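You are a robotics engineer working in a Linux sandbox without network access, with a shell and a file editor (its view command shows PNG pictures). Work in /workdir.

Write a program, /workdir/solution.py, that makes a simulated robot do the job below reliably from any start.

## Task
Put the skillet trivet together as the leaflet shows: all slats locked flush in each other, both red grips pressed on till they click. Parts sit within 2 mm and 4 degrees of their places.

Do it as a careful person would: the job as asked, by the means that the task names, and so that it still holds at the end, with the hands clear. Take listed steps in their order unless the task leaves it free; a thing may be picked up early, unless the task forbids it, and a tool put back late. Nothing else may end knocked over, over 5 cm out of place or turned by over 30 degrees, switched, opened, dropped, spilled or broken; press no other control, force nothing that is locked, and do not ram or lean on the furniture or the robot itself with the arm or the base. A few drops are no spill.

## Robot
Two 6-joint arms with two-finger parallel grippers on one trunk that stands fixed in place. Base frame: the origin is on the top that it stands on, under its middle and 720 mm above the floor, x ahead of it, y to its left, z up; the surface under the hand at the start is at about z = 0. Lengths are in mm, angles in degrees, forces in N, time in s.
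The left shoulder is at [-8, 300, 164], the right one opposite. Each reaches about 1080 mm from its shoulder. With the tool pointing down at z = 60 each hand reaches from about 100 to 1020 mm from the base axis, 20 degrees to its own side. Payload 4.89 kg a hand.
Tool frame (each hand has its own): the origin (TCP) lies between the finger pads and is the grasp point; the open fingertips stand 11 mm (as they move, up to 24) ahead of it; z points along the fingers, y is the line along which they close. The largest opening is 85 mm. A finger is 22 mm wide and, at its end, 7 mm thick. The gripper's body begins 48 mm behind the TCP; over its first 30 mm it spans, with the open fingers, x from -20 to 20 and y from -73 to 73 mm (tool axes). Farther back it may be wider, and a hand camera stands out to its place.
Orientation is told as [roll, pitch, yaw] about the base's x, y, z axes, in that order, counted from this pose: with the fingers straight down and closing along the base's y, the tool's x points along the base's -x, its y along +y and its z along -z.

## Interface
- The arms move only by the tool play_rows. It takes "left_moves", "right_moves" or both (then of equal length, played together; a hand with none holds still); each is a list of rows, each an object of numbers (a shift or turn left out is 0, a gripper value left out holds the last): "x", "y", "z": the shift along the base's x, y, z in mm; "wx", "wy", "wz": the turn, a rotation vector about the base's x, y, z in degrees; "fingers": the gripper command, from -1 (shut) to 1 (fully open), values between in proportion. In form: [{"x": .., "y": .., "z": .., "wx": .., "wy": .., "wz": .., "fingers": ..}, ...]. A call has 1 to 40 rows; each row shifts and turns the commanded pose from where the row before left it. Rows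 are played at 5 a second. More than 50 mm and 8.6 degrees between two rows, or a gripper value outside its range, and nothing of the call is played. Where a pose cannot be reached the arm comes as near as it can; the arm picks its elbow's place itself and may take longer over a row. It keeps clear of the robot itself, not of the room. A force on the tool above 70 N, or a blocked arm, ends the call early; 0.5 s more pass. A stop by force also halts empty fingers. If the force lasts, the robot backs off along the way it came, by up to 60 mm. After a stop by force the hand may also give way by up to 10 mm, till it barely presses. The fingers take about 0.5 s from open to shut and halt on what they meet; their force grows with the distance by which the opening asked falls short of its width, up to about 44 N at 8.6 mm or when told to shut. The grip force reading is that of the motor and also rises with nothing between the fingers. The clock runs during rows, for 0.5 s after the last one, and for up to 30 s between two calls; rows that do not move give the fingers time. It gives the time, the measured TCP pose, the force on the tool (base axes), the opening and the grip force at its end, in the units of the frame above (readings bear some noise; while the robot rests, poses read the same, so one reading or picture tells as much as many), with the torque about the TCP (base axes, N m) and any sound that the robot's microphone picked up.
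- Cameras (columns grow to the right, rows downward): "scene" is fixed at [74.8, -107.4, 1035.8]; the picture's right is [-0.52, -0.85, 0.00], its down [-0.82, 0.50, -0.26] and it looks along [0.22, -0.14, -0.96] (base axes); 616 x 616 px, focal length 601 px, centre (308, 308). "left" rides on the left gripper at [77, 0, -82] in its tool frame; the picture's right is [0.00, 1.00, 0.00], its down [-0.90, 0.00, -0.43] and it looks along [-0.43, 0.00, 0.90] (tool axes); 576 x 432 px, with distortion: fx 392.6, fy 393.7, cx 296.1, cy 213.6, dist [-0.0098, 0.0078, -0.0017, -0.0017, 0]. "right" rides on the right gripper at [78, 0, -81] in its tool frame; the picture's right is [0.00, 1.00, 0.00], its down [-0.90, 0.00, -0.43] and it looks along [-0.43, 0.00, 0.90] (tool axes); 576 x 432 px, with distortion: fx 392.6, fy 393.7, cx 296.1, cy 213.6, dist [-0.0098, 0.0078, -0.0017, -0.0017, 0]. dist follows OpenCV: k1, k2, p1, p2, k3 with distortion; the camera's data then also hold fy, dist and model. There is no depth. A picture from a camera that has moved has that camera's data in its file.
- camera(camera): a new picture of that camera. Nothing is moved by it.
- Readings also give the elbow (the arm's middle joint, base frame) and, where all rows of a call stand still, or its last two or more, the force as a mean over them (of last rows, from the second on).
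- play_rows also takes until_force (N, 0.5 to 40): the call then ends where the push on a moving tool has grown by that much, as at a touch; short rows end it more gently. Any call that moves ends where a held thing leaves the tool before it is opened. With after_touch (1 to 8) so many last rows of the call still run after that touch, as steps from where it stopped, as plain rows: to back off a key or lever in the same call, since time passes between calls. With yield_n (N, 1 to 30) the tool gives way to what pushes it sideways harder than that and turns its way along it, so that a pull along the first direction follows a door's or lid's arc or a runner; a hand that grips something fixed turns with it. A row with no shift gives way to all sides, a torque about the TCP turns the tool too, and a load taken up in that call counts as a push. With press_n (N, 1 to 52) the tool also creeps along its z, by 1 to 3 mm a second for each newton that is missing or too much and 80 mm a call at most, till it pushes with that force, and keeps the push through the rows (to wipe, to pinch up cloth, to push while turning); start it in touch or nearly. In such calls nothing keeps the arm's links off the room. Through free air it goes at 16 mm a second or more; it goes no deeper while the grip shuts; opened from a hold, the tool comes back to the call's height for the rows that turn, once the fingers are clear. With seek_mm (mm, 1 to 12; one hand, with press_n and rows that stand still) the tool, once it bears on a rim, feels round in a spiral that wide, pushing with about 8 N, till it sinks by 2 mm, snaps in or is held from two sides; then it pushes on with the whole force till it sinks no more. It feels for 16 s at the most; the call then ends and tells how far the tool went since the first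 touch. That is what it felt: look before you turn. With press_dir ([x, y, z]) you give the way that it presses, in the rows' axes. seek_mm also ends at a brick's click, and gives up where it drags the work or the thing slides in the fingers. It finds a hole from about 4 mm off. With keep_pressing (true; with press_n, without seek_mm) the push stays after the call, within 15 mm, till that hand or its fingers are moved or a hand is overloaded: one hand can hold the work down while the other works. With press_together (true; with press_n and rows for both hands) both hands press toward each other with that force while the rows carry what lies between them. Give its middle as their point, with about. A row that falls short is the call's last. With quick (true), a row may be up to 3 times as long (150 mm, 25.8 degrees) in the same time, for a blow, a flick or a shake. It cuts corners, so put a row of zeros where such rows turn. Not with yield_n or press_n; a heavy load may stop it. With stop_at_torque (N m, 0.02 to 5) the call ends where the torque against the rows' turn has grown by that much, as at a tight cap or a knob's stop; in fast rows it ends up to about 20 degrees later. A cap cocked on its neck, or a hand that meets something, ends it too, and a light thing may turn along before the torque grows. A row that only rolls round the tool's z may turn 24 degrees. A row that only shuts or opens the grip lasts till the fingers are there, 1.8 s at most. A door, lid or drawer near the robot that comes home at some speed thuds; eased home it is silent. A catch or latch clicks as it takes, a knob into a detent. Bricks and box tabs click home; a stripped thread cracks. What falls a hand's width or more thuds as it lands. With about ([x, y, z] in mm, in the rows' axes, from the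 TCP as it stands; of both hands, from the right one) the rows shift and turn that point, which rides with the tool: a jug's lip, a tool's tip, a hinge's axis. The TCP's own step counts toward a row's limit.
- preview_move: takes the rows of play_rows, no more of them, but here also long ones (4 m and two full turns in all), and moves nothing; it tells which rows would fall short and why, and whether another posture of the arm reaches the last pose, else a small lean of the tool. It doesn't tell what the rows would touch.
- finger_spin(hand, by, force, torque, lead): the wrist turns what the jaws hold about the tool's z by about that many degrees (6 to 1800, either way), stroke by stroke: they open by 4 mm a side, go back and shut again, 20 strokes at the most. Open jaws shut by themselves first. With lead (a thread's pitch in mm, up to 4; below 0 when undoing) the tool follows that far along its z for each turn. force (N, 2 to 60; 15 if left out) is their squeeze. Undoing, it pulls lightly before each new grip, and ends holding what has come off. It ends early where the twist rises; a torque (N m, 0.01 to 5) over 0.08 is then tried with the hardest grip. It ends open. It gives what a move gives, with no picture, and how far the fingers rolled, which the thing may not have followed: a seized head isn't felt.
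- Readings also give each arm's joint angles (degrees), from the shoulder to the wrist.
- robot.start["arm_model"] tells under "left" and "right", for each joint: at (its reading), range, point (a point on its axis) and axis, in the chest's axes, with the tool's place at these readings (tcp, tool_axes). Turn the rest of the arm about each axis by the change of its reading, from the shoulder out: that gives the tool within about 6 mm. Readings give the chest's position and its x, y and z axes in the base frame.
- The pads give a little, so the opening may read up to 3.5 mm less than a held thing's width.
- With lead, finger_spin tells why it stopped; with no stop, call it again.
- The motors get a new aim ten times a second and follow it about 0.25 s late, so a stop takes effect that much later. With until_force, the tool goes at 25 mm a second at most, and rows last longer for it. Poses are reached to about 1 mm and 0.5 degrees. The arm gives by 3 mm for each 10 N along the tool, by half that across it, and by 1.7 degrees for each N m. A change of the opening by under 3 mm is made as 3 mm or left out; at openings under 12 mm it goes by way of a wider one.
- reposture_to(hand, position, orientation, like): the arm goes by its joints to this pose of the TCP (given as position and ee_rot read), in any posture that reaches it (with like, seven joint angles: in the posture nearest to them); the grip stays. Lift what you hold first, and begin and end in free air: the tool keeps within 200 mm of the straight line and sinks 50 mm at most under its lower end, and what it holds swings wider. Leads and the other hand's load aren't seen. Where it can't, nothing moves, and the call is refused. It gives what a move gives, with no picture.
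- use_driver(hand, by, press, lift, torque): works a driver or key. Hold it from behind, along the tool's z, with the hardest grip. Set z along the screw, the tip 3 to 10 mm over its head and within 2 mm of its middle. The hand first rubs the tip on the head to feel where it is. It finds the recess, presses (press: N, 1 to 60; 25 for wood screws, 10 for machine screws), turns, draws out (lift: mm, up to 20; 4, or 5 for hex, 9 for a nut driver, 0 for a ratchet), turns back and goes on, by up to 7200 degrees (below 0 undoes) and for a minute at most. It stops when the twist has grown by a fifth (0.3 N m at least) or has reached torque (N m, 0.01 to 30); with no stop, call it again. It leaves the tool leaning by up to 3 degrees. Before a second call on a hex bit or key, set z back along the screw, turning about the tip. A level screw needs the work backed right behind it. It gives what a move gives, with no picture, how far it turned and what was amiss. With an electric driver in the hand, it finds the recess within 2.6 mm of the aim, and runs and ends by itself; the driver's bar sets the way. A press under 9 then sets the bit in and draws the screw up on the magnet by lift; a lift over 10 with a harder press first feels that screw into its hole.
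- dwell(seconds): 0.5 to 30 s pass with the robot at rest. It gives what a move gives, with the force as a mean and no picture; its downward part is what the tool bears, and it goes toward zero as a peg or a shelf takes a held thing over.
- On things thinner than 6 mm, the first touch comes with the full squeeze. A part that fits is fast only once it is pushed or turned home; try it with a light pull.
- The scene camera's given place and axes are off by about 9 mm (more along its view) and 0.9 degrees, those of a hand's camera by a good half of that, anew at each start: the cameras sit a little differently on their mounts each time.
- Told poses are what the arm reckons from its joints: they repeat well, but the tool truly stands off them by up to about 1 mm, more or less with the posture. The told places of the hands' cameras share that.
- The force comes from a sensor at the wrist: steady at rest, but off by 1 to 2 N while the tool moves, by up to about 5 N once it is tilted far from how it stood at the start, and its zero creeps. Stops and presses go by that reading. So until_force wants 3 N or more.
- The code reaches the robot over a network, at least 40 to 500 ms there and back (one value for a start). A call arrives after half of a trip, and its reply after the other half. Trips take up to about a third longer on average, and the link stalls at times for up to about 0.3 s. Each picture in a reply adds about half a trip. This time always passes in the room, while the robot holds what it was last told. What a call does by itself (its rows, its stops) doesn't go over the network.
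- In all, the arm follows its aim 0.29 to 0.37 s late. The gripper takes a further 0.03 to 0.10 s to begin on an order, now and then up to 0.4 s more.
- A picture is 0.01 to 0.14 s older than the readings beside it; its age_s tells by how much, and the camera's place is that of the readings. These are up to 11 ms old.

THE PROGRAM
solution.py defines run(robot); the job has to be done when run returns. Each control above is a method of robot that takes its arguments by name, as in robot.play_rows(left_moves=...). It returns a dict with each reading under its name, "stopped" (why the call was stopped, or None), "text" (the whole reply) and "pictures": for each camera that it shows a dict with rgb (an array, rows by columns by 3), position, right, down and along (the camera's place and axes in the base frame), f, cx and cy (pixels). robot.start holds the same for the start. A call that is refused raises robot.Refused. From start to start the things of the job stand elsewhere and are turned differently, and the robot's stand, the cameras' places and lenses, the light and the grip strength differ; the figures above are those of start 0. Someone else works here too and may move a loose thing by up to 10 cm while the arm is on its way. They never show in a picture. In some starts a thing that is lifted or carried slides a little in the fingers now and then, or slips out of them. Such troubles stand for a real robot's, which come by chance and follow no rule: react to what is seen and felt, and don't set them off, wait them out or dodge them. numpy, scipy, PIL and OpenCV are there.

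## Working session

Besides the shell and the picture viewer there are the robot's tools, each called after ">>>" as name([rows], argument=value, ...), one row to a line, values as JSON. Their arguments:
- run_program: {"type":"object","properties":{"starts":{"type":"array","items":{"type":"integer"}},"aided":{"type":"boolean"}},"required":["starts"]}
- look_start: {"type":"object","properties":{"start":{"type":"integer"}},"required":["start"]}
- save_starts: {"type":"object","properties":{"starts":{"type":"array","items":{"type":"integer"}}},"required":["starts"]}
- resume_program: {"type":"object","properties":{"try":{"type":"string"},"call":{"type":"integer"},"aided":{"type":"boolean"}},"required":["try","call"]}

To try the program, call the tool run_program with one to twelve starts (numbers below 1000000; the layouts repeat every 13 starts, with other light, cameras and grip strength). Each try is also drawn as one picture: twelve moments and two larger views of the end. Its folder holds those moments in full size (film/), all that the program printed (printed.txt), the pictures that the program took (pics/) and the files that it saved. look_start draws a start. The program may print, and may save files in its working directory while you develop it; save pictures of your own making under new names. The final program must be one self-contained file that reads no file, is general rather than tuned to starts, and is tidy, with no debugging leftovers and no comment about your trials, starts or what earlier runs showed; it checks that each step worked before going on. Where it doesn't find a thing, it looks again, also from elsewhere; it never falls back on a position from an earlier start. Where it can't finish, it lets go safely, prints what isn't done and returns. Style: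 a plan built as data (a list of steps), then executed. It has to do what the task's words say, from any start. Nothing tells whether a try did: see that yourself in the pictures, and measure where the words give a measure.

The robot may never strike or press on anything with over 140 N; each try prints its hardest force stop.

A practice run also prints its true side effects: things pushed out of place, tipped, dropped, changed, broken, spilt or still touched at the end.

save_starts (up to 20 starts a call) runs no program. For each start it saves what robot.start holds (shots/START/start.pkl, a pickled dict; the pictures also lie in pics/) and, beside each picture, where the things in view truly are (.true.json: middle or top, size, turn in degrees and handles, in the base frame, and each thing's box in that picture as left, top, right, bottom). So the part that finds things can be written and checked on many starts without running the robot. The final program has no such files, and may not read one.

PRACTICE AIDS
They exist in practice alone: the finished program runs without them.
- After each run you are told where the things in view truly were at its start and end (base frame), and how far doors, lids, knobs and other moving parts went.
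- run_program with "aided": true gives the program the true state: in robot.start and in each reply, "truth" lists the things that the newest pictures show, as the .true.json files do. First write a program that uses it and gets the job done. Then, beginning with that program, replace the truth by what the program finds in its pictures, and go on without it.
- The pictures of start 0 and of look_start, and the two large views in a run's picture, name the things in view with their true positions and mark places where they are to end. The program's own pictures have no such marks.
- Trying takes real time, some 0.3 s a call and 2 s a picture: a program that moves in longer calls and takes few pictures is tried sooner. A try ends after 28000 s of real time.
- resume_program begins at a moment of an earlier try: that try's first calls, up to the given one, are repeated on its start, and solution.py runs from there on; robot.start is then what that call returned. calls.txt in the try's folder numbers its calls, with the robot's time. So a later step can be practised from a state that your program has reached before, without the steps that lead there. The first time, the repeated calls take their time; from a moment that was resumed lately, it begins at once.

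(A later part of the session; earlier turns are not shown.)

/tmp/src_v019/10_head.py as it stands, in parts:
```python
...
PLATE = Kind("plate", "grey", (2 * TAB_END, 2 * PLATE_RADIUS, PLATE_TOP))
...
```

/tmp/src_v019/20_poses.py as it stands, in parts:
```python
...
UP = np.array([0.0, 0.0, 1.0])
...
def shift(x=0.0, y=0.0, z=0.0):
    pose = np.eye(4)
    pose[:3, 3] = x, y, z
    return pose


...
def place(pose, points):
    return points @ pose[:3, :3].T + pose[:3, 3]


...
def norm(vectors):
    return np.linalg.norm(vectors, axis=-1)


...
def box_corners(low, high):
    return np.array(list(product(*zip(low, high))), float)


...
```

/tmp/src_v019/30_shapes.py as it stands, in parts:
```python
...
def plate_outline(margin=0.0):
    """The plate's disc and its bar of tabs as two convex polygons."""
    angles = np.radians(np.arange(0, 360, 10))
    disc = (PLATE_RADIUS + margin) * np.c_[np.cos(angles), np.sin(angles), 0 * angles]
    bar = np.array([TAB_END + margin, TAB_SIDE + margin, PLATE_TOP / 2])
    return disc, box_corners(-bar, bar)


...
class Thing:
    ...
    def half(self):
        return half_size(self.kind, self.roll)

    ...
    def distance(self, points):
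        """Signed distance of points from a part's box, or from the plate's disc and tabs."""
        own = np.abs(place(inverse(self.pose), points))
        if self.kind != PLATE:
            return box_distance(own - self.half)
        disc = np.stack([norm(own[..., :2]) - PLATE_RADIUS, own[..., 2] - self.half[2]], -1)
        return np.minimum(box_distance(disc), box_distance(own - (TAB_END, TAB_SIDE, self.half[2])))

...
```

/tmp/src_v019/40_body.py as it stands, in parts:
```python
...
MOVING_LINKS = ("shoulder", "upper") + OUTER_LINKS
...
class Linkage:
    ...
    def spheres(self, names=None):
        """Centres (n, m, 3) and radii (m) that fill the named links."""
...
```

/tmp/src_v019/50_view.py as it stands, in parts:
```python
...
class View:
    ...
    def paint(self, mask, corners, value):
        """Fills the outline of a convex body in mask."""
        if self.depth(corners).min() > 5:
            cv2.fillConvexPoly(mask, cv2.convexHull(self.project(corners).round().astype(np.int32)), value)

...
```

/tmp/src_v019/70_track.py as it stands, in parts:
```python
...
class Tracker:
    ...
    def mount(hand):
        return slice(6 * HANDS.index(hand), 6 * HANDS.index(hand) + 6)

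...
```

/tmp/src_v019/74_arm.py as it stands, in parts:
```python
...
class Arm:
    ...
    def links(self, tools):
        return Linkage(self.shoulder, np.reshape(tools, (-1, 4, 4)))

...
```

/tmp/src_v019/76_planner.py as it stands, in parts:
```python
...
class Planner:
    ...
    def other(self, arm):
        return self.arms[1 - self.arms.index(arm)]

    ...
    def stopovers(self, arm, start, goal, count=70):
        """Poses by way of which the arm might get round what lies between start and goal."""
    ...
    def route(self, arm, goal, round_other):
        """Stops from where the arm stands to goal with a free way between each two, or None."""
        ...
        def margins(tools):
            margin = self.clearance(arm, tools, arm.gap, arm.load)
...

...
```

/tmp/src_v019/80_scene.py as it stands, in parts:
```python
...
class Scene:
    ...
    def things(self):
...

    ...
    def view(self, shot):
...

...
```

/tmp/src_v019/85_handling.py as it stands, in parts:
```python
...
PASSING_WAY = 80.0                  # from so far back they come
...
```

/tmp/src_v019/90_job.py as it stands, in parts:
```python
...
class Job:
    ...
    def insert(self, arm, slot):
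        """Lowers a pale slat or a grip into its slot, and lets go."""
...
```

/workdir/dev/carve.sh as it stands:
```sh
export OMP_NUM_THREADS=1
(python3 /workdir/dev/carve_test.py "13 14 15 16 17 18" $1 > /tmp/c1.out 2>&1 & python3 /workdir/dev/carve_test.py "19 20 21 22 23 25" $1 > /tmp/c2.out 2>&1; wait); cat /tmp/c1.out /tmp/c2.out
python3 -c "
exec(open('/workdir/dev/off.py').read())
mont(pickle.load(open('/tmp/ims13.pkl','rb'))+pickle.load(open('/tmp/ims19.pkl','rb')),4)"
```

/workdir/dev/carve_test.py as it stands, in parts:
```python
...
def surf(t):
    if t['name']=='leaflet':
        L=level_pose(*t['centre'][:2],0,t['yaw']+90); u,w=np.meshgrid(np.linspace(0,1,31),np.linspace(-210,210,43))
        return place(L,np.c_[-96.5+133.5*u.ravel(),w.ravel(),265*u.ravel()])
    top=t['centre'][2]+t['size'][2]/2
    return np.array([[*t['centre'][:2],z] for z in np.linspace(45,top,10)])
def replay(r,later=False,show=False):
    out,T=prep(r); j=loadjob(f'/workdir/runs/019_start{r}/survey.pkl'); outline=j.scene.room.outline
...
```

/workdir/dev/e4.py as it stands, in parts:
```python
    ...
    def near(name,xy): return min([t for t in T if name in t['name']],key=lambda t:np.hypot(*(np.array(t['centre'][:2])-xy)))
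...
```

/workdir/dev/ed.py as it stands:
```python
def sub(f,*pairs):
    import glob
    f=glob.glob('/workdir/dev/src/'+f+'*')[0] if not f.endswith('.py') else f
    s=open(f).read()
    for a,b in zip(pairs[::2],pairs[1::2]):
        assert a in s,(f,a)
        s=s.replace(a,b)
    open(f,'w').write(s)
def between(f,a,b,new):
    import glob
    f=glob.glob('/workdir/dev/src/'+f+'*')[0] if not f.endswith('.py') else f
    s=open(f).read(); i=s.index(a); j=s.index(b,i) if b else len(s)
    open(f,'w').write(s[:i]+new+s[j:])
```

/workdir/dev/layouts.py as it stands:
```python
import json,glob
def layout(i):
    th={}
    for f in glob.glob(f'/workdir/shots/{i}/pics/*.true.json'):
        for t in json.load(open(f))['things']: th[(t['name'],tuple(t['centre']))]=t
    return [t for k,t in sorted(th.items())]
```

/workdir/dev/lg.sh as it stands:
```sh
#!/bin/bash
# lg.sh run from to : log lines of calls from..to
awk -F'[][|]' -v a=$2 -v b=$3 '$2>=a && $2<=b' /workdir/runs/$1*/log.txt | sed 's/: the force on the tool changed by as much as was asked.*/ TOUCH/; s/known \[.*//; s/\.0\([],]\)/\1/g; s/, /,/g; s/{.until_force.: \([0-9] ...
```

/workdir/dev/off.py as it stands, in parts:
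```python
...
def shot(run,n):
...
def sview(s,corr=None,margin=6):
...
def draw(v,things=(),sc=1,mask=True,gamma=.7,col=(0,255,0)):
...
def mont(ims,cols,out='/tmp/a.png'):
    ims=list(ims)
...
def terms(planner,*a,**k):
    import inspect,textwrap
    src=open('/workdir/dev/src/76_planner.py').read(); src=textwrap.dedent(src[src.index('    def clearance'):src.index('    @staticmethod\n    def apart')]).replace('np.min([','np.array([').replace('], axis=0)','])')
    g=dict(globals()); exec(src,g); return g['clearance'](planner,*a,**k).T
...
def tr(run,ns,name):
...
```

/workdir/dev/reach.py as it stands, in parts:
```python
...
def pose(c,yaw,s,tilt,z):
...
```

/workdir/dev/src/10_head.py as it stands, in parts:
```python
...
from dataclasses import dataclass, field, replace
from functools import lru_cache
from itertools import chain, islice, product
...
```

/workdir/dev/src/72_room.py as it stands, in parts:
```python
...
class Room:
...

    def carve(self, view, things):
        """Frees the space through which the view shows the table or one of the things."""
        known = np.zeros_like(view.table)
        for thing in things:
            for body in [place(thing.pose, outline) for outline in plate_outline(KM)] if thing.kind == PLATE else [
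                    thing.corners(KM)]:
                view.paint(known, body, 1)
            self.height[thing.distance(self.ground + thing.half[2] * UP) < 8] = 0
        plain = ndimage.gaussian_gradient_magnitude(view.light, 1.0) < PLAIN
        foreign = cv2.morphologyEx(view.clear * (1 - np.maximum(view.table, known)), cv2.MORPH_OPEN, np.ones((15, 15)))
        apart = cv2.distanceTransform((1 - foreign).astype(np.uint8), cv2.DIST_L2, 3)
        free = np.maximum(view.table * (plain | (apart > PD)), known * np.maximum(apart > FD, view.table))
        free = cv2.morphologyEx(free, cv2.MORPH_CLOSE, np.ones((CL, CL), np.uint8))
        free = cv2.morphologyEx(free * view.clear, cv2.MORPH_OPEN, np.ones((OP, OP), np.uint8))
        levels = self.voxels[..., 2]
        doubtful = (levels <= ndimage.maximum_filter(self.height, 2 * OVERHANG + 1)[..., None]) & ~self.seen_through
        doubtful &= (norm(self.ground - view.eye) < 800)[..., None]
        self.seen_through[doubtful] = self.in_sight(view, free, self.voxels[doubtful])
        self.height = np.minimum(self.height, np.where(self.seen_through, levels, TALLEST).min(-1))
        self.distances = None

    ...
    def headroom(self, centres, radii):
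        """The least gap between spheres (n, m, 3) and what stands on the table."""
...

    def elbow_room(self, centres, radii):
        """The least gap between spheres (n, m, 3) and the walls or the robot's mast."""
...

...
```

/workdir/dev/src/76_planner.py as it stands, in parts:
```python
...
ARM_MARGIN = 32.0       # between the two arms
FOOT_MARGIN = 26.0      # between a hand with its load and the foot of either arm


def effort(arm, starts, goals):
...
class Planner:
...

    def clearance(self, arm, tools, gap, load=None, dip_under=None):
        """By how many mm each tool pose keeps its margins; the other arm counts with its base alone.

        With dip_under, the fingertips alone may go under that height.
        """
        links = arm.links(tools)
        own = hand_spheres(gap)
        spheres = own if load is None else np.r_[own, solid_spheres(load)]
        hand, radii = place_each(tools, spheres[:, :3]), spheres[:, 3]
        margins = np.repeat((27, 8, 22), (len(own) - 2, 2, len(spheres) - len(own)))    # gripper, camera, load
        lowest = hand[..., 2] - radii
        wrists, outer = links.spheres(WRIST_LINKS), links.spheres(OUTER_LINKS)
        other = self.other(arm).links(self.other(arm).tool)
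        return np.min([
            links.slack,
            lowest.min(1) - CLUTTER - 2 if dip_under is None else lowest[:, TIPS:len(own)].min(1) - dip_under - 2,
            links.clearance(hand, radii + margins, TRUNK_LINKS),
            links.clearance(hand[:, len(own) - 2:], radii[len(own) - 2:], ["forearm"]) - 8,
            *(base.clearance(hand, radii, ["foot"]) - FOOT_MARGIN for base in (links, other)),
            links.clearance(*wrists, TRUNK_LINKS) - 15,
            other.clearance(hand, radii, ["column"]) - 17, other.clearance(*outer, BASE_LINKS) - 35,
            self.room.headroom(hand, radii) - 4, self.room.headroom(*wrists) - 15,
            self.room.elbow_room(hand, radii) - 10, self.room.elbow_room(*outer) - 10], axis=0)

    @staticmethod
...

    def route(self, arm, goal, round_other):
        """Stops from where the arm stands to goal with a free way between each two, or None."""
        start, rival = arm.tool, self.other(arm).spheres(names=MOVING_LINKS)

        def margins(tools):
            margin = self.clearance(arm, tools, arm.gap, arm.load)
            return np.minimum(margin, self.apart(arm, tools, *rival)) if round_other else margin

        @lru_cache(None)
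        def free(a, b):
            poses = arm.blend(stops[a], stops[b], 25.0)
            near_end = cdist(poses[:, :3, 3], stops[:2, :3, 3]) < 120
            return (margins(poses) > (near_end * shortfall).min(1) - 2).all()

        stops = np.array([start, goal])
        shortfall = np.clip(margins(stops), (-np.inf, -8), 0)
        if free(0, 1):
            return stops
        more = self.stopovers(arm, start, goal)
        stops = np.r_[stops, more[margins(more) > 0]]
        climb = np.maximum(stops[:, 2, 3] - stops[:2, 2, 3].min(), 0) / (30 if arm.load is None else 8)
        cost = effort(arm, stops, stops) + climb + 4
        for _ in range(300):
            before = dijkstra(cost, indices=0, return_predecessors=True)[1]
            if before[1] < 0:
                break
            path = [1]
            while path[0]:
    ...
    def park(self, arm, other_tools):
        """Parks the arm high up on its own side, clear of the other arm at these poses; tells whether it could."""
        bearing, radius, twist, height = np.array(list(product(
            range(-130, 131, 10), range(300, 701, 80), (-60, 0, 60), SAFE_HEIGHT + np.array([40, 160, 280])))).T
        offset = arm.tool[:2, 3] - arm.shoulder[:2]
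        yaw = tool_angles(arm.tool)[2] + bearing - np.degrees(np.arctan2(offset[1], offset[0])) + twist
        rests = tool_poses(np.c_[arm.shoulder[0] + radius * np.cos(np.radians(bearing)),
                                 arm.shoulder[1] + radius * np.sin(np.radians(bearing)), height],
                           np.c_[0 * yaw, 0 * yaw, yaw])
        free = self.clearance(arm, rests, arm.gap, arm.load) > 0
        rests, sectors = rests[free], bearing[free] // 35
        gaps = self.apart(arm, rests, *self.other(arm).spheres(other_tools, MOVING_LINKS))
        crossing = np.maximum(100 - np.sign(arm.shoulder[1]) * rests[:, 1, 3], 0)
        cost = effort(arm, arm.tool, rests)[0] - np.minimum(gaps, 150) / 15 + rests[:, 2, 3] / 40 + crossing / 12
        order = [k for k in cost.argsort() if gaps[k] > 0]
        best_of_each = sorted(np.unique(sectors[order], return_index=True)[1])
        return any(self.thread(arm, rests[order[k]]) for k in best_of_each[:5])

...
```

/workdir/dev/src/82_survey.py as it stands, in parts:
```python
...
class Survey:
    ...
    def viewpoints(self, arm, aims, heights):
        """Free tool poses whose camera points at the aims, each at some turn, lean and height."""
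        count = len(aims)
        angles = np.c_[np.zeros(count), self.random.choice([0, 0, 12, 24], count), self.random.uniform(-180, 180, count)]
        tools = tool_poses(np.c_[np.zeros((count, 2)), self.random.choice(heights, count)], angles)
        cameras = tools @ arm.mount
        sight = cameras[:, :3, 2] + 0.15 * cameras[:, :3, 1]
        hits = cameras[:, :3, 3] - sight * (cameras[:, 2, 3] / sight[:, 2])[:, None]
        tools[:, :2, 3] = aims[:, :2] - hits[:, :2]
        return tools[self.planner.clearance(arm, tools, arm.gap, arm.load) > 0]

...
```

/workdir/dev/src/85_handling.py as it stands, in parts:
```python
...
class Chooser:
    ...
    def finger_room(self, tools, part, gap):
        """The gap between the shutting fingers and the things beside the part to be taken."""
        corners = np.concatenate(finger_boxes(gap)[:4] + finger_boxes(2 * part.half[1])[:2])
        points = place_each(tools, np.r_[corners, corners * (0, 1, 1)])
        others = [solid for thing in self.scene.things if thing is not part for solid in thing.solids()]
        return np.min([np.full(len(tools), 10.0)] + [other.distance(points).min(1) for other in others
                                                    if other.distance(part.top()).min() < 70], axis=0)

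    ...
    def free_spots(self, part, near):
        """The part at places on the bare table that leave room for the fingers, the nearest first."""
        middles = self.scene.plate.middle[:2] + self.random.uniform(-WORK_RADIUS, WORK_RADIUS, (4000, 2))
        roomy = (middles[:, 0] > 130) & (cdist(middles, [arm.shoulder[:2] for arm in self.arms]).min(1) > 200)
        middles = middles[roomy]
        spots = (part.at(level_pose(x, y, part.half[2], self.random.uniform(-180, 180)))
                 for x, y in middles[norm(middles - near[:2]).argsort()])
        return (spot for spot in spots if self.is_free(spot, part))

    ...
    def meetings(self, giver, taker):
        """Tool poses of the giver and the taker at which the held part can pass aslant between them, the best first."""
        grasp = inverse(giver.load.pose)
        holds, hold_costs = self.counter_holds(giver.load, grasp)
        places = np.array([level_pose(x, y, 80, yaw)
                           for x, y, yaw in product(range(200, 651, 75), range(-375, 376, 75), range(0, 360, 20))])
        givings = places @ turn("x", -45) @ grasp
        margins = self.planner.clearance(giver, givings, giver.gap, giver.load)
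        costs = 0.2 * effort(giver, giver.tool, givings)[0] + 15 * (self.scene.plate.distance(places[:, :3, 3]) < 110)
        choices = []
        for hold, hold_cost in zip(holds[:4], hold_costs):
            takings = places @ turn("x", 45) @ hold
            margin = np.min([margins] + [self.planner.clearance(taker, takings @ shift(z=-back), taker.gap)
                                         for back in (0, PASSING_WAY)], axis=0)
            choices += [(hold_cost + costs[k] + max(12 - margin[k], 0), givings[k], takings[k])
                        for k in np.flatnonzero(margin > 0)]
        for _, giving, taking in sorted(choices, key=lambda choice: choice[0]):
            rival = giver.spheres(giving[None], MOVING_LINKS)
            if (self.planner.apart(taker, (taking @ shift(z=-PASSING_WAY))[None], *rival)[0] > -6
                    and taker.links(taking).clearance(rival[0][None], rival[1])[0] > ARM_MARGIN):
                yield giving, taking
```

```bash
cd /workdir; cp /tmp/src_v019/72_room.py dev/src/72_room.py; python3 - <<'E'
exec(open('/workdir/dev/ed.py').read())
between('72',"    def carve(","        levels = self.voxels",'''    def carve(self, view, things):
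        """Frees the space through which the view shows the table or one of the things.

        Anything foreign may hide a part of a known thing, or be shiny and mirror the table.
        """
        known = np.zeros_like(view.table)
        for thing in things:
            for body in plate_outline(10) if thing.kind == PLATE else [box_corners(-thing.half - 10, thing.half + 10)]:
                view.paint(known, place(thing.pose, body), 1)
            self.height[thing.distance(self.ground + thing.half[2] * UP) < 8] = 0
        foreign = cv2.morphologyEx(view.clear * (1 - np.maximum(view.table, known)), cv2.MORPH_OPEN, np.ones((15, 15)))
        apart = cv2.distanceTransform((1 - foreign).astype(np.uint8), cv2.DIST_L2, 3)
        plain = ndimage.gaussian_gradient_magnitude(view.light, 1.0) < 0.022
        free = np.maximum(view.table * (plain | (apart > 90)), known * np.maximum(view.table, apart > 30))
        free = cv2.morphologyEx(free, cv2.MORPH_CLOSE, np.ones((3, 3)))
        free = cv2.morphologyEx(free * view.clear, cv2.MORPH_OPEN, np.ones((19, 19)))
''')
sub('76',
'''FOOT_MARGIN = 26.0      # between a hand with its load and the foot of either arm
''','''FOOT_MARGIN = 26.0      # between a hand with its load and the foot of either arm
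BERTH = 18.0            # more room for what stands on the table, where there is no need to go near it
''',
'''    def clearance(self, arm, tools, gap, load=None, dip_under=None):
        """By how many mm each tool pose keeps its margins; the other arm counts with its base alone.
''','''    def margins(self, arm, tools, gap, load=None, dip_under=None, berth=0.0):
        """By how many mm each tool pose keeps each of its margins; the other arm counts with its base alone.
''',
"        margins = np.repeat((27, 8, 22), (len(own) - 2, 2, len(spheres) - len(own)))    # gripper, camera, load","        spare = np.repeat((27, 8, 22), (len(own) - 2, 2, len(spheres) - len(own)))    # gripper, camera, load",
"radii + margins, TRUNK","radii + spare, TRUNK",
"        return np.min([\n            links.slack,","        return np.array([\n            links.slack,",
'''            self.room.headroom(hand, radii) - 4, self.room.headroom(*wrists) - 15,
            self.room.elbow_room(hand, radii) - 10, self.room.elbow_room(*outer) - 10], axis=0)
''','''            self.room.headroom(hand, radii) - 5 - berth, self.room.headroom(*outer) - 15 - berth,
            self.room.elbow_room(hand, radii) - 10, self.room.elbow_room(*outer) - 10]).T

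    def clearance(self, *arguments, **options):
        """The least of the margins at each tool pose."""
        return self.margins(*arguments, **options).min(1)
''',
'''            margin = self.clearance(arm, tools, arm.gap, arm.load)
            return np.minimum(margin, self.apart(arm, tools, *rival)) if round_other else margin
''','''            own = self.margins(arm, tools, arm.gap, arm.load, berth=berth)
            return np.c_[own, self.apart(arm, tools, *rival)] if round_other else own
''',
'''            near_end = cdist(poses[:, :3, 3], stops[:2, :3, 3]) < 120
            return (margins(poses) > (near_end * shortfall).min(1) - 2).all()
''','''            near_end = norm((poses[:, None] - stops[:2]) @ arm.mount[:, 3]) < 120
            return (margins(poses) > (near_end[..., None] * shortfall).min(1) - 2).all()
''',
"        shortfall = np.clip(margins(stops), (-np.inf, -8), 0)\n","        shortfall = np.minimum(margins(stops), 0)\n",
"more[margins(more) > 0]","more[margins(more).min(1) > 0]",
'''    def route(self, arm, goal, round_other):
        """Stops from where the arm stands to goal with a free way between each two, or None."""
''','''    def route(self, arm, goal, round_other):
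        """Stops from where the arm stands to goal with a free way between each two, or None."""
        if self.clearance(arm, goal[None], arm.gap, arm.load)[0] < -10:
            return None
        routes = (self.search(arm, goal, round_other, berth) for berth in (BERTH, BERTH / 3))
        return next((stops for stops in routes if stops is not None), None)

    def search(self, arm, goal, round_other, berth):
        """A route with that berth; near its ends, no margin needs to be wider than it is there."""
''',
"free = self.clearance(arm, rests, arm.gap, arm.load) > 0","free = self.clearance(arm, rests, arm.gap, arm.load, berth=BERTH) > 0")
sub('82',"self.planner.clearance(arm, tools, arm.gap, arm.load) > 0]","self.planner.clearance(arm, tools, arm.gap, arm.load, berth=BERTH) > 0]")
sub('85',"margins = self.planner.clearance(giver, givings, giver.gap, giver.load)","margins = self.planner.clearance(giver, givings, giver.gap, giver.load, berth=3 * BERTH)",
"""            margin = np.min([margins] + [self.planner.clearance(taker, takings @ shift(z=-back), taker.gap)
                                         for back in (0, PASSING_WAY)], axis=0)""",
"""            margin = np.min([margins] + [self.planner.clearance(taker, tools, taker.gap, berth=3 * BERTH)
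                                         for tools in (takings, takings @ shift(z=-PASSING_WAY))], axis=0)""",
"""        middles = middles[roomy]
""","""        middles = middles[roomy]
        crowding = np.maximum(140 - self.scene.room.headroom(np.insert(middles, 2, 130, axis=1)[:, None], 0), 0)
""",
"middles[norm(middles - near[:2]).argsort()]","middles[(norm(middles - near[:2]) + 2 * crowding).argsort()]")
sub('/workdir/dev/off.py',"""    import inspect,textwrap
""","""    return planner.margins(*a,**k)
""")
E
grep -n "apart(arm, tools, \*rival)" dev/src/76*.py; dev/carve.sh | sed 's/np.int64//g; s/access.*\]//; s/[(),'"'"']//g; s/@\[[^]]*\]//'; sed -n 1,200p dev/mock.py | cut -c1-220
```

```text
92:            return np.c_[own, self.apart(arm, tools, *rival)] if round_other else own
13 [pill -5 leaf 2 spin -5] takes [0 3 8 8] 243  382
14 [pill -5 pill -5 leaf 5 spin -5] takes [1 4 5 6] 171  365
15 [leaf 7 pill 5 spin -5] takes [0 4 5 8] 201  455
16 [pill -5 leaf 6 pill -5 spin -5] takes [0 7 8 10] 222  382
17 [leaf 5 pill -5] takes [4 4 9 11] 210  461
18 [pill 5 leaf 3 spin 2 pill -5] takes [0 2 4 7] 227  439
19 [pill -5 spin -5 leaf 3 pill -5] takes [0 0 3 4] 176  389
20 [leaf 3 pill -5] takes [3 3 7 8] 208  445
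21 [pill -5 pill -5 leaf 12] takes [0 1 2 3] 181  331
22 [pill 8 pill -5 leaf 6 spin 2] takes [0 1 2 3] 180  263
23 [leaf 15 pill 2 pill -5] takes [0 0 0 6] 202  502
25 [leaf 3 pill -5 pill -5] takes [5 6 7 7] 258  452
"""mock.py layout [seed] [move=p] [slip=p]: crude kinematic stand-in with flat rendering, for logic tests only"""
import sys,os,glob,pickle,json
os.environ['OMP_NUM_THREADS']=os.environ['OPENBLAS_NUM_THREADS']='1'
exec(open('/workdir/dev/off.py').read())
LAY=int(sys.argv[1]); OPT=dict(a.split('=') for a in sys.argv[2:]); SEED=int(OPT.get('seed',0)); rng=np.random.default_rng(SEED*13+LAY)
os.makedirs(f'/tmp/mock{LAY}',exist_ok=True); os.chdir(f'/tmp/mock{LAY}')
for f in glob.glob('shot*'): os.remove(f)
exec(compile(open('/workdir/dev/log.py').read(),'log.py','exec'))
EXTRA={3:[(SHORT_DARK,145,-550,-107)],5:[(SHORT_DARK,103,-601,-137),(SHORT_PALE,190,-583,-93)],7:[(LONG_DARK,63,-156,92)]}
FACES=[(0,1,3,2),(4,5,7,6),(0,1,5,4),(2,3,7,6),(0,2,6,4),(1,3,7,5)]
COL={'pale':(200,165,105),'dark':(105,68,55),'red':(165,45,45)}
def boxes(t):
    h=np.array(t.kind.size)/2; P=t.pose@turn('x',t.roll)
    if t.kind==GRIP: return [place(P,box_corners(-h+.7,h-.7))]
    s=1 if t.kind.colour=='pale' else -1
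    return [place(P,box_corners((a,-6,min(0,-11*s)),(b,6,max(0,-11*s)))) for a,b in zip(np.linspace(-h[0],h[0],9)[:-1],np.linspace(-h[0],h[0],9)[1:])]+[place(P,box_corners((a,-6,min(0,11*s)),(b,6,max(0,11*s)))) for a,b i
class Mock:
    class Refused(Exception): pass
    def __init__(s):
        s.start=pickle.load(open(f'/workdir/shots/{LAY}/start.pkl','rb')); T=layout(LAY)
        s.things=tthings(T)+[Thing(k,level_pose(x,y,11,a)) for k,x,y,a in EXTRA.get(LAY,[])]
        s.plate=[t for t in s.things if t.kind==PLATE][0]; s.parts=[t for t in s.things if t is not s.plate]; c=s.plate.middle
        lf=[t for t in T if t['name']=='leaflet']; lx,ly=lf[0]['centre'][:2] if lf else (c[0]+315,c[1]+30)
        s.leaf=np.array([(lx-118,ly-205,0),(lx-118,ly+205,0),(lx+12,ly+205,265),(lx+12,ly-205,265),(lx+118,ly-205,0),(lx+118,ly+205,0)])
        s.ymin=-790 if c[1]<-200 else -560
        s.tool={h:tool_of(s.start,h) for h in HANDS}; s.gap={h:85. for h in HANDS}; s.held={}; s.clock=0; s.seated={}; s.tug=None; s.moved=0
        s.mount={h:inverse(s.tool[h])@camera_pose(s.start['pictures'][h]) for h in HANDS}
        s.delta={h:rng.normal(size=6)*[3,3,3,.4,.4,.4] for h in HANDS}
    def reply(s,stopped=None,text=''):
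        r=dict(stopped=stopped,text=text,clock=round(s.clock,1),pictures={})
        for h in HANDS: r.update({h+'_position':s.tool[h][:3,3].round(1).tolist(),h+'_ee_rot':tool_angles(s.tool[h]).round(1).tolist(),h+'_finger_gap':s.gap[h],h+'_ft_force':[0,0,0]})
        return r
    def preview_move(s,**k): return dict(text='ok')
    def camera(s,camera):
        h=camera; told=s.tool[h]@s.mount[h]; pic=dict(s.start['pictures'][h]); pic.update(position=told[:3,3],right=told[:3,0],down=told[:3,1],along=told[:3,2],dist=np.zeros(5))
        cam=told@twist_pose(s.delta[h]); eye=cam[:3,3]; im=np.zeros((864,1152,3),'u1'); im[:]=(120,108,85)
        def poly(P,col):
            Q=place(inverse(cam),np.array(P,float)); R=[]
            for a,b in zip(Q,np.roll(Q,-1,0)):
                if a[2]>20: R.append(a)
                if (a[2]>20)!=(b[2]>20): R.append(a+(b-a)*(20-a[2])/(b[2]-a[2]))
            if len(R)>2:
                R=np.array(R); px=(R[:,:2]/R[:,2:]*[pic['f'],pic['fy']]+[pic['cx'],pic['cy']]+.25)*2
                cv2.fillPoly(im,[(np.clip(px,-2e4,2e4)*16).round().astype('i4')],[int(v) for v in col],cv2.LINE_8,4)
        poly([(-70,s.ymin,0),(760,s.ymin,0),(760,900,0),(-70,900,0)],(112,140,165))
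        a=np.radians(np.arange(0,360,3))
        for z in (-4,0,3.6):
            poly(place(s.plate.pose,np.c_[130*np.cos(a),130*np.sin(a),0*a+z]),(72,68,66))
            poly(place(s.plate.pose,np.array([(-157.5,-43.7,z),(-120,-49,z),(120,-49,z),(157.5,-43.7,z),(157.5,43.7,z),(120,49,z),(-120,49,z),(-157.5,43.7,z)])),(72,68,66))
        B=[(b,COL[t.kind.colour]) for t in s.parts for b in boxes(t)]
        F=[]
        for b,col in B:
            m=b.mean(0)
            for f in FACES:
                q=b[list(f)]; n=unit(q.mean(0)-m)
                if n@(eye-q[0])>0: F.append((round(q[:,2].mean()),-norm(q.mean(0)-eye),q,np.array(col)*(.55+.45*max(n[2],0))*(.6 if col==COL['pale'] and n[2]>.9 and norm(q[0]-q[1])+norm(q[1]-q[2])<40 and abs(norm(b[0]-b[
        for _,_,q,col in sorted(F,key=lambda f:f[:2]): poly(q,col)
        for f in ((4,5,2,3),(0,3,4),(1,2,5),(0,1,2,3)): poly(s.leaf[list(f)],(200,192,180))
        for b in finger_boxes(s.gap[h]):
            b=place(s.tool[h],b)
            if len(b)==8:
                for f in FACES: poly(b[list(f)],(50,50,52))
        im=cv2.GaussianBlur(cv2.resize(im,(576,432),interpolation=cv2.INTER_AREA),(0,0),.6)
        pic['rgb']=np.clip(im+rng.normal(0,1.5,im.shape),0,255).astype('u1')
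        tr=[dict(name=t.kind.name,centre=t.middle,yaw=heading(t.pose)-(90 if t.kind==GRIP else 0)) for t in s.things]
        return dict(pictures={h:pic},truth=tr,text='')
    def drop(s,h,slip=False):
        t,_=s.held.pop(h)
        for k in SLOTS:
            q=s.plate.pose@slot_pose(k)
            if not slip and k.kind==t.kind and t.roll==0 and norm((q-t.pose)[:2,3])<1.8 and abs(wrapped(heading(q)-heading(t.pose),180))<1 and t.middle[2]<35: t.pose=q; s.seated[t]=k; return
        for k in SLOTS:
            q=s.plate.pose@slot_pose(k); o=(inverse(q)@t.pose)[:3,3]
            if not slip and k.kind==t.kind and k.kind.colour=='dark' and t.roll==0 and abs(o[0])<9 and abs(o[1])<1.8 and t.middle[2]<38: t.pose=q@shift(o[0],0,11); return
        up=(t.pose@turn('x',t.roll))[2,:3]; t.roll=0 if up[2]>.7 else 180 if up[2]<-.7 else 90
        if slip and t.kind!=GRIP: t.roll=int(rng.choice([0,90,90]))
        t.pose=level_pose(*t.middle[:2],t.half[2],heading(t.pose)+(180 if up[1]<-.7 else 0))
        P=t.top()*(1,1,0); t.pose[2,3]+=max([0,8*(s.plate.distance(P).min()<0)]+[u.corners()[:,2].max() for u in s.parts if u is not t and u.distance(P+u.middle*(0,0,1)).min()<6]); L('MOCK put down',nm(t))
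    def meddle(s,h):
        near=[t for t in s.things if norm(t.middle-s.tool[h][:3,3])<150 and t not in s.seated and t not in [v[0] for v in s.held.values()]]
        if not near or s.moved>=3 or rng.random()>float(OPT.get('move',0)): return
        t=near[rng.integers(len(near))]; old=t.pose
        for _ in range(30):
            d=unit(rng.normal(size=2))*rng.uniform(30,100); t.pose=shift(*d)@old@turn('z',rng.normal()*10)
            P=lambda u:np.r_[u.top(),place(u.pose,rim_edges().points)] if u.kind==PLATE else u.top()
            if all(cdist(P(t)[:,:2],P(u)[:,:2]).min()>22 for u in s.things if u is not t and u not in s.seated) and cdist(P(t)[:,:2],[SH['left'][:2],SH['right'][:2],(0,0)]).min()>95 and P(t)[:,0].max()<s.leaf[0,0]-10 and
                s.moved+=1; L('MOCK moved',nm(t))
                for u,k in s.seated.items(): u.pose=s.plate.pose@slot_pose(k)
                return
        t.pose=old
    def play_rows(s,until_force=None,**k):
        h='left' if 'left_moves' in k else 'right'; rows=k[h+'_moves']; assert 0<len(rows)<=40; s.clock+=.8
        for i,r in enumerate(rows):
            d=np.array([r.get(a,0) for a in('x','y','z','wx','wy','wz')],float); s.clock+=.2
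            if norm(d[:3])>50 or norm(d[3:])>8.6: raise s.Refused(f'row too long {d}')
            T=s.tool[h].copy(); T[:3,3]+=d[:3]; T[:3,:3]=twist_pose(d)[:3,:3]@T[:3,:3]; s.tool[h]=T
            if Linkage(SH[h],T[None]).slack[0]<-4: L('MOCK LIMIT',h,Linkage(SH[h],T[None]).angles)
            if s.tug==h:
                for u in [s.plate,*s.seated]: u.pose=shift(*d[:2])@u.pose
            if until_force and r.get('z',0)<-.01:
                if h in s.held: t=s.held[h][0].at(T@s.held[h][1]); gap=t.corners()[:,2].min()-(8 if s.plate.distance(t.middle*(1,1,0))<1 else 0)
                else:
                    tip=place(T,np.array([0,0,finger_reach(s.gap[h])])); gap=lowest_tip(T,s.gap[h])-max([0]+[t.corners()[:,2].max() for t in s.parts if s.gap[h]<5 and t.distance(np.r_[tip[:2],t.middle[2]])<8])
                if gap<0:
                    T[2,3]-=gap
                    if h in s.held: s.held[h][0].pose=T@s.held[h][1]
                    return s.reply('stopped: the force on the tool changed by as much as was asked','heard: snap')
            if h in s.held:
                s.held[h][0].pose=T@s.held[h][1]
                if norm(d[:2])>10 and rng.random()<float(OPT.get('slip',0)): s.drop(h,True); s.gap[h]=0; return s.reply('stopped: the held thing left the tool')
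            if 'fingers' in r:
                g=(r['fingers']+1)*42.5
                if h in s.held and g>s.gap[h]:
                    t=s.held[h][0]
                    if any(o!=h and v[0] is t for o,v in s.held.items()): s.held.pop(h)
                    else: s.drop(h)
                if g>s.gap[h] and s.tug==h: s.tug=None; L('MOCK plate now',nm(s.plate))
                if h not in s.held and g<s.gap[h]:
                    tip=place(inverse(s.plate.pose)@T,np.array([0,0,finger_reach(30)]))
                    if abs(abs(tip[0])-143)<5 and abs(tip[1])<5 and tip[2]<22 and s.gap[h]>30 and _S.get('tugging'): s.tug=h; s.gap[h]=57 if s.gap[h]>60 else 22; continue
                    for t in s.parts:
                        if t.distance(place(T,np.array([[0,y,finger_reach(12)-z] for y in(-5,0,5) for z in (2,6)]))).min()<0:
                            rel=inverse(T)@t.pose; rel=rel@turn('x',wrapped(np.degrees(np.arctan2(rel[1,2],rel[1,1])),90)); w=abs(rel[1,:3])@t.half*2; rel[1,3]=0; s.held[h]=(t,rel); g=round(w); s.seated.pop(t,None); brea
                if h not in s.held or g>s.gap[h] or g>0: s.gap[h]=g
        if not until_force: s.meddle(h)
        return s.reply()
_ou=Handler.open_up
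def ou(s,slot):
    _S['tugging']=True
    try: _ou(s,slot)
    finally: _S['tugging']=False
Handler.open_up=ou
m=Mock(); run(m); _print('RESULT',LAY,'seated',len(s:=m.seated),'clock',round(m.clock),'moved',m.moved)
```

```bash
cd /workdir; python3 - <<'E'
exec(open('/workdir/dev/ed.py').read())
between('76',"    def route(","        @lru_cache(None)",'''    def route(self, arm, goal, round_other):
        """Stops from where the arm stands to goal with a free way between each two, or None."""
        rival = self.other(arm).spheres(names=MOVING_LINKS)

        def margins(tools, berth=0.0):
            own = self.margins(arm, tools, arm.gap, arm.load, berth=berth)
            return np.c_[own, self.apart(arm, tools, *rival)] if round_other else own

        if margins(goal[None]).min() < -10:
            return None
        routes = (self.search(arm, goal, partial(margins, berth=berth)) for berth in (BERTH, BERTH / 3))
        return next((stops for stops in routes if stops is not None), None)

    def search(self, arm, goal, margins):
        """A route that keeps the margins; near its ends, none of them needs to be wider than it is there."""
''')
sub('76',"stops = np.array([start, goal])\n        shortfall","stops = np.array([arm.tool, goal])\n        shortfall","self.stopovers(arm, start, goal)\n","self.stopovers(arm, *stops)\n")
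sub('10',"import lru_cache","import lru_cache, partial")
E
sed -n 82,125p dev/src/76*.py; W=170 dev/lg.sh 019_start14 425 470 | grep -v "park \|parts \|route"
```

```text
        def margins(tools, berth=0.0):
            own = self.margins(arm, tools, arm.gap, arm.load, berth=berth)
            return np.c_[own, self.apart(arm, tools, *rival)] if round_other else own

        if margins(goal[None]).min() < -10:
            return None
        routes = (self.search(arm, goal, partial(margins, berth=berth)) for berth in (BERTH, BERTH / 3))
        return next((stops for stops in routes if stops is not None), None)

    def search(self, arm, goal, margins):
        """A route that keeps the margins; near its ends, none of them needs to be wider than it is there."""
        @lru_cache(None)
        def free(a, b):
            poses = arm.blend(stops[a], stops[b], 25.0)
            near_end = norm((poses[:, None] - stops[:2]) @ arm.mount[:, 3]) < 120
            return (margins(poses) > (near_end[..., None] * shortfall).min(1) - 2).all()

        stops = np.array([arm.tool, goal])
        shortfall = np.minimum(margins(stops), 0)
        if free(0, 1):
            return stops
        more = self.stopovers(arm, *stops)
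        stops = np.r_[stops, more[margins(more).min(1) > 0]]
        climb = np.maximum(stops[:, 2, 3] - stops[:2, 2, 3].min(), 0) / (30 if arm.load is None else 8)
        cost = effort(arm, stops, stops) + climb + 4
        for _ in range(300):
            before = dijkstra(cost, indices=0, return_predecessors=True)[1]
            if before[1] < 0:
                break
            path = [1]
            while path[0]:
                path.insert(0, before[path[0]])
            legs = sorted(zip(path, path[1:]), key=min)
            blocked = next((leg for leg in legs if not free(*leg)), None)
            if blocked is None:
                return stops[path]
            cost[blocked] = cost[blocked[::-1]] = np.inf
        return None

    @staticmethod
    def follow(arm, stops):
        """Goes along the stops for as long as the robot agrees, and tells whether it got to the last."""
        for stop in stops[1:]:
[426|714]   l 10  [440.4,34.3,81] [-0.1,9.9,-86.6] F [1.3,0.4,-1.3] gap 26.0  
[428|714] SHOT 52 left [440.4,34.3,81,-0.1,9.9,-86.6]
[428|714]    plate None 
[428|714]    - sds(440.3,37.6,11.0)@-86.5 lost 1
[429|718]   l 10 uf8 [440.7,34.3,35.1] [-0.1,9.9,-86.6] F [0.8,0.7,-1.2] gap 26.0  
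[430|719]   l 3  [440.7,34.3,35] [-0.1,9.9,-86.6] F [-0.1,1.1,0.3] gap 12.0  
[431|721]   l 3  [440.5,34.3,81] [-0.1,9.9,-86.5] F [-0.1,0.5,-1.7] gap 12.0  
[431|721] PICKED left sds(440.3,37.6,11.0)@-86.5 cost 8.7 grasp [3.5,0,23.7,0,10,0] open 26
[433|724]   l 13  [353,-152,80.1] [0.1,10.1,-155.6] F [0.4,1,-1] gap 0.0 stopped in row 10 (left hand): the held thing left the tool; the commanded pose is now the measur
[433|724] PRINT seat part 11,a short dark slat: the short dark slat slipped out of the left hand
[433|724]    miss sds(356,-150.7,56.1)@-155.6 lost 1
[434|725]   l 3  [352.7,-152.2,112] [0.1,10,-155.6] F [0.5,-0.1,-1.2] gap 0.0  
[436|729]   l 12  [527.9,150.8,380.3] [0,0.1,-122.8] F [0.1,0.7,-1.2] gap 0.0  
[438|730]   r 2  [416.6,-289.5,380.2] [0,0.3,23.5] F [1,0,-1.2] gap 0.0  
[438|730] RECOVER  0.2s
[440|733]   r 4  [513.1,-340.7,379.5] [-0.1,-0.4,13.3] F [0.7,0.9,-0.4] gap 0.0  
[442|738]   l 15  [299.6,-295,228.5] [0.1,11.9,-144.9] F [0.6,0.5,-1.2] gap 0.0  
[443|738] SHOT 53 left [299.6,-295,228.5,0.1,11.9,-144.9]
[443|738]    plate 0.64 0.99 p(302.2,-296.6,4.0)@-89.1 err[-0.8,0.4,-0.1] 
[443|738] CHECK 10 False 1.00 0.26 ends 0,2 [-0.   -0.12  0.01  0.01  0.   -0.12]
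[445|741]   r 5  [512.7,-499,380.5] [0.2,-0.1,-6.6] F [1.2,0.9,-0.4] gap 0.0  
[447|746]   l 18  [396.9,-232.9,230.5] [-0.2,24,-24.3] F [0.5,1,-1.1] gap 0.0  
[448|746] SHOT 54 left [396.9,-232.9,230.5,-0.2,24,-24.3]
[448|746]    plate 0.69 0.98 p(302.2,-296.7,4.0)@-89.1 err[-0.8,0.3,-0.1] 
[448|746] CHECK 10 False 1.00 0.32 ends 0,2 [-0.    0.32  0.02 -0.   -0.    0.58]
[450|749]   l 4  [333.6,-256.3,180] [0.1,24.2,-5.6] F [0.5,0.7,-0.2] gap 0.0  
[451|749] SHOT 55 left [333.6,-256.3,180,0.1,24.2,-5.6]
[451|749]    plate 0.62 0.99 p(302.3,-296.7,4.0)@-89.1 err[-0.7,0.3,-0.1] 
[451|749] CHECK 10 False 0.99 0.20 ends 0,2 [ 0.    0.17  0.01  0.    0.   -0.05]
[453|753]   l 8  [386.9,-41.8,340.5] [0,23.9,36.7] F [0.8,0.4,-1.4] gap 0.0  
[454|753] SHOT 56 left [386.9,-41.8,340.5,-0,23.9,36.7]
[454|753]    plate 0.49 1.00 p(302.2,-296.6,4.0)@-89.1 err[-0.8,0.4,-0.1] 
[456|758]   l 9  [369.6,-51.2,339.8] [-0.3,12,-12.7] F [0.5,1.2,-1.3] gap 0.0  
[457|758] SHOT 57 left [369.6,-51.2,339.8,-0.3,12,-12.7]
[457|758]    plate 0.55 0.99 p(302.2,-296.6,4.0)@-89.1 err[-0.8,0.4,-0.1] 
[459|762]   l 6  [470.8,-51.7,340.1] [0.3,24.2,8] F [0.4,0.4,-0.5] gap 0.0  
[460|762] SHOT 58 left [470.8,-51.7,340.1,0.3,24.2,8]
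[460|762]    plate 0.48 0.98 p(302.2,-296.5,4.0)@-89.1 err[-0.8,0.5,-0.1] 
[462|766]   l 7  [476.5,-186.1,259.4] [-0.2,11.7,-24.7] F [0.4,1,-1.5] gap 0.0  
[463|766] SHOT 59 left [476.5,-186.1,259.4,-0.2,11.7,-24.7]
[463|766]    plate 0.36 0.95 p(302.2,-296.5,4.0)@-89.1 err[-0.8,0.5,-0.1] 
[463|766] LOCATE 4 sds(356,-150.7,56.1)@-155.6 -> None 0.3s
[463|766]    plate 0.49 1.00 p(302.2,-296.5,4.0)@-89.1 err[-0.8,0.5,-0.1] 
[463|766]    plate 0.55 0.99 p(302.2,-296.5,4.0)@-89.1 err[-0.8,0.5,-0.1] 
[463|766]    plate 0.48 0.98 p(302.2,-296.4,4.0)@-89.1 err[-0.8,0.6,-0.1] 
[463|766]    plate 0.36 0.95 p(302.2,-296.4,4.0)@-89.1 err[-0.8,0.6,-0.1] 
[465|772]   l 4  [476.5,-113.8,268.7] [0.1,1.9,-12.4] F [1,0.6,-1.3] gap 0.0  
[467|775]   l 14  [517.3,134.3,341.2] [0.1,12.2,73.8] F [0,0.2,-1.4] gap 0.0  
[468|775] SHOT 60 left [517.3,134.3,341.2,0.1,12.2,73.8]
[468|775]    plate None 
[470|781]   r 11  [462.3,-122,340.2] [-0.1,0.2,-58] F [1.4,-0.6,-1.2] gap 0.0  
```

```bash
cd /workdir; cat > /tmp/l5.py <<'E'
exec(open('/workdir/dev/off.py').read())
run='019_start14'
mont([draw(sview(shot(run,n)),mask=False)[::1] for n in (56,57,58,59)],2)
tr(run,[57],'short dark')
views=[sview(shot(run,n)) for n in (56,57,58,59)]
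E
OMP_NUM_THREADS=1 python3 /tmp/l5.py
```

```text
57 [([303.0, -297.0, 10.0], -89.0, 0, [0.0, 19.0]), ([313.0, -549.0, 11.0], -86.0, 0, [0.0, 22.0]), ([391.0, -103.0, 15.0], -142.0, 3, [0.0, 31.0])]
```

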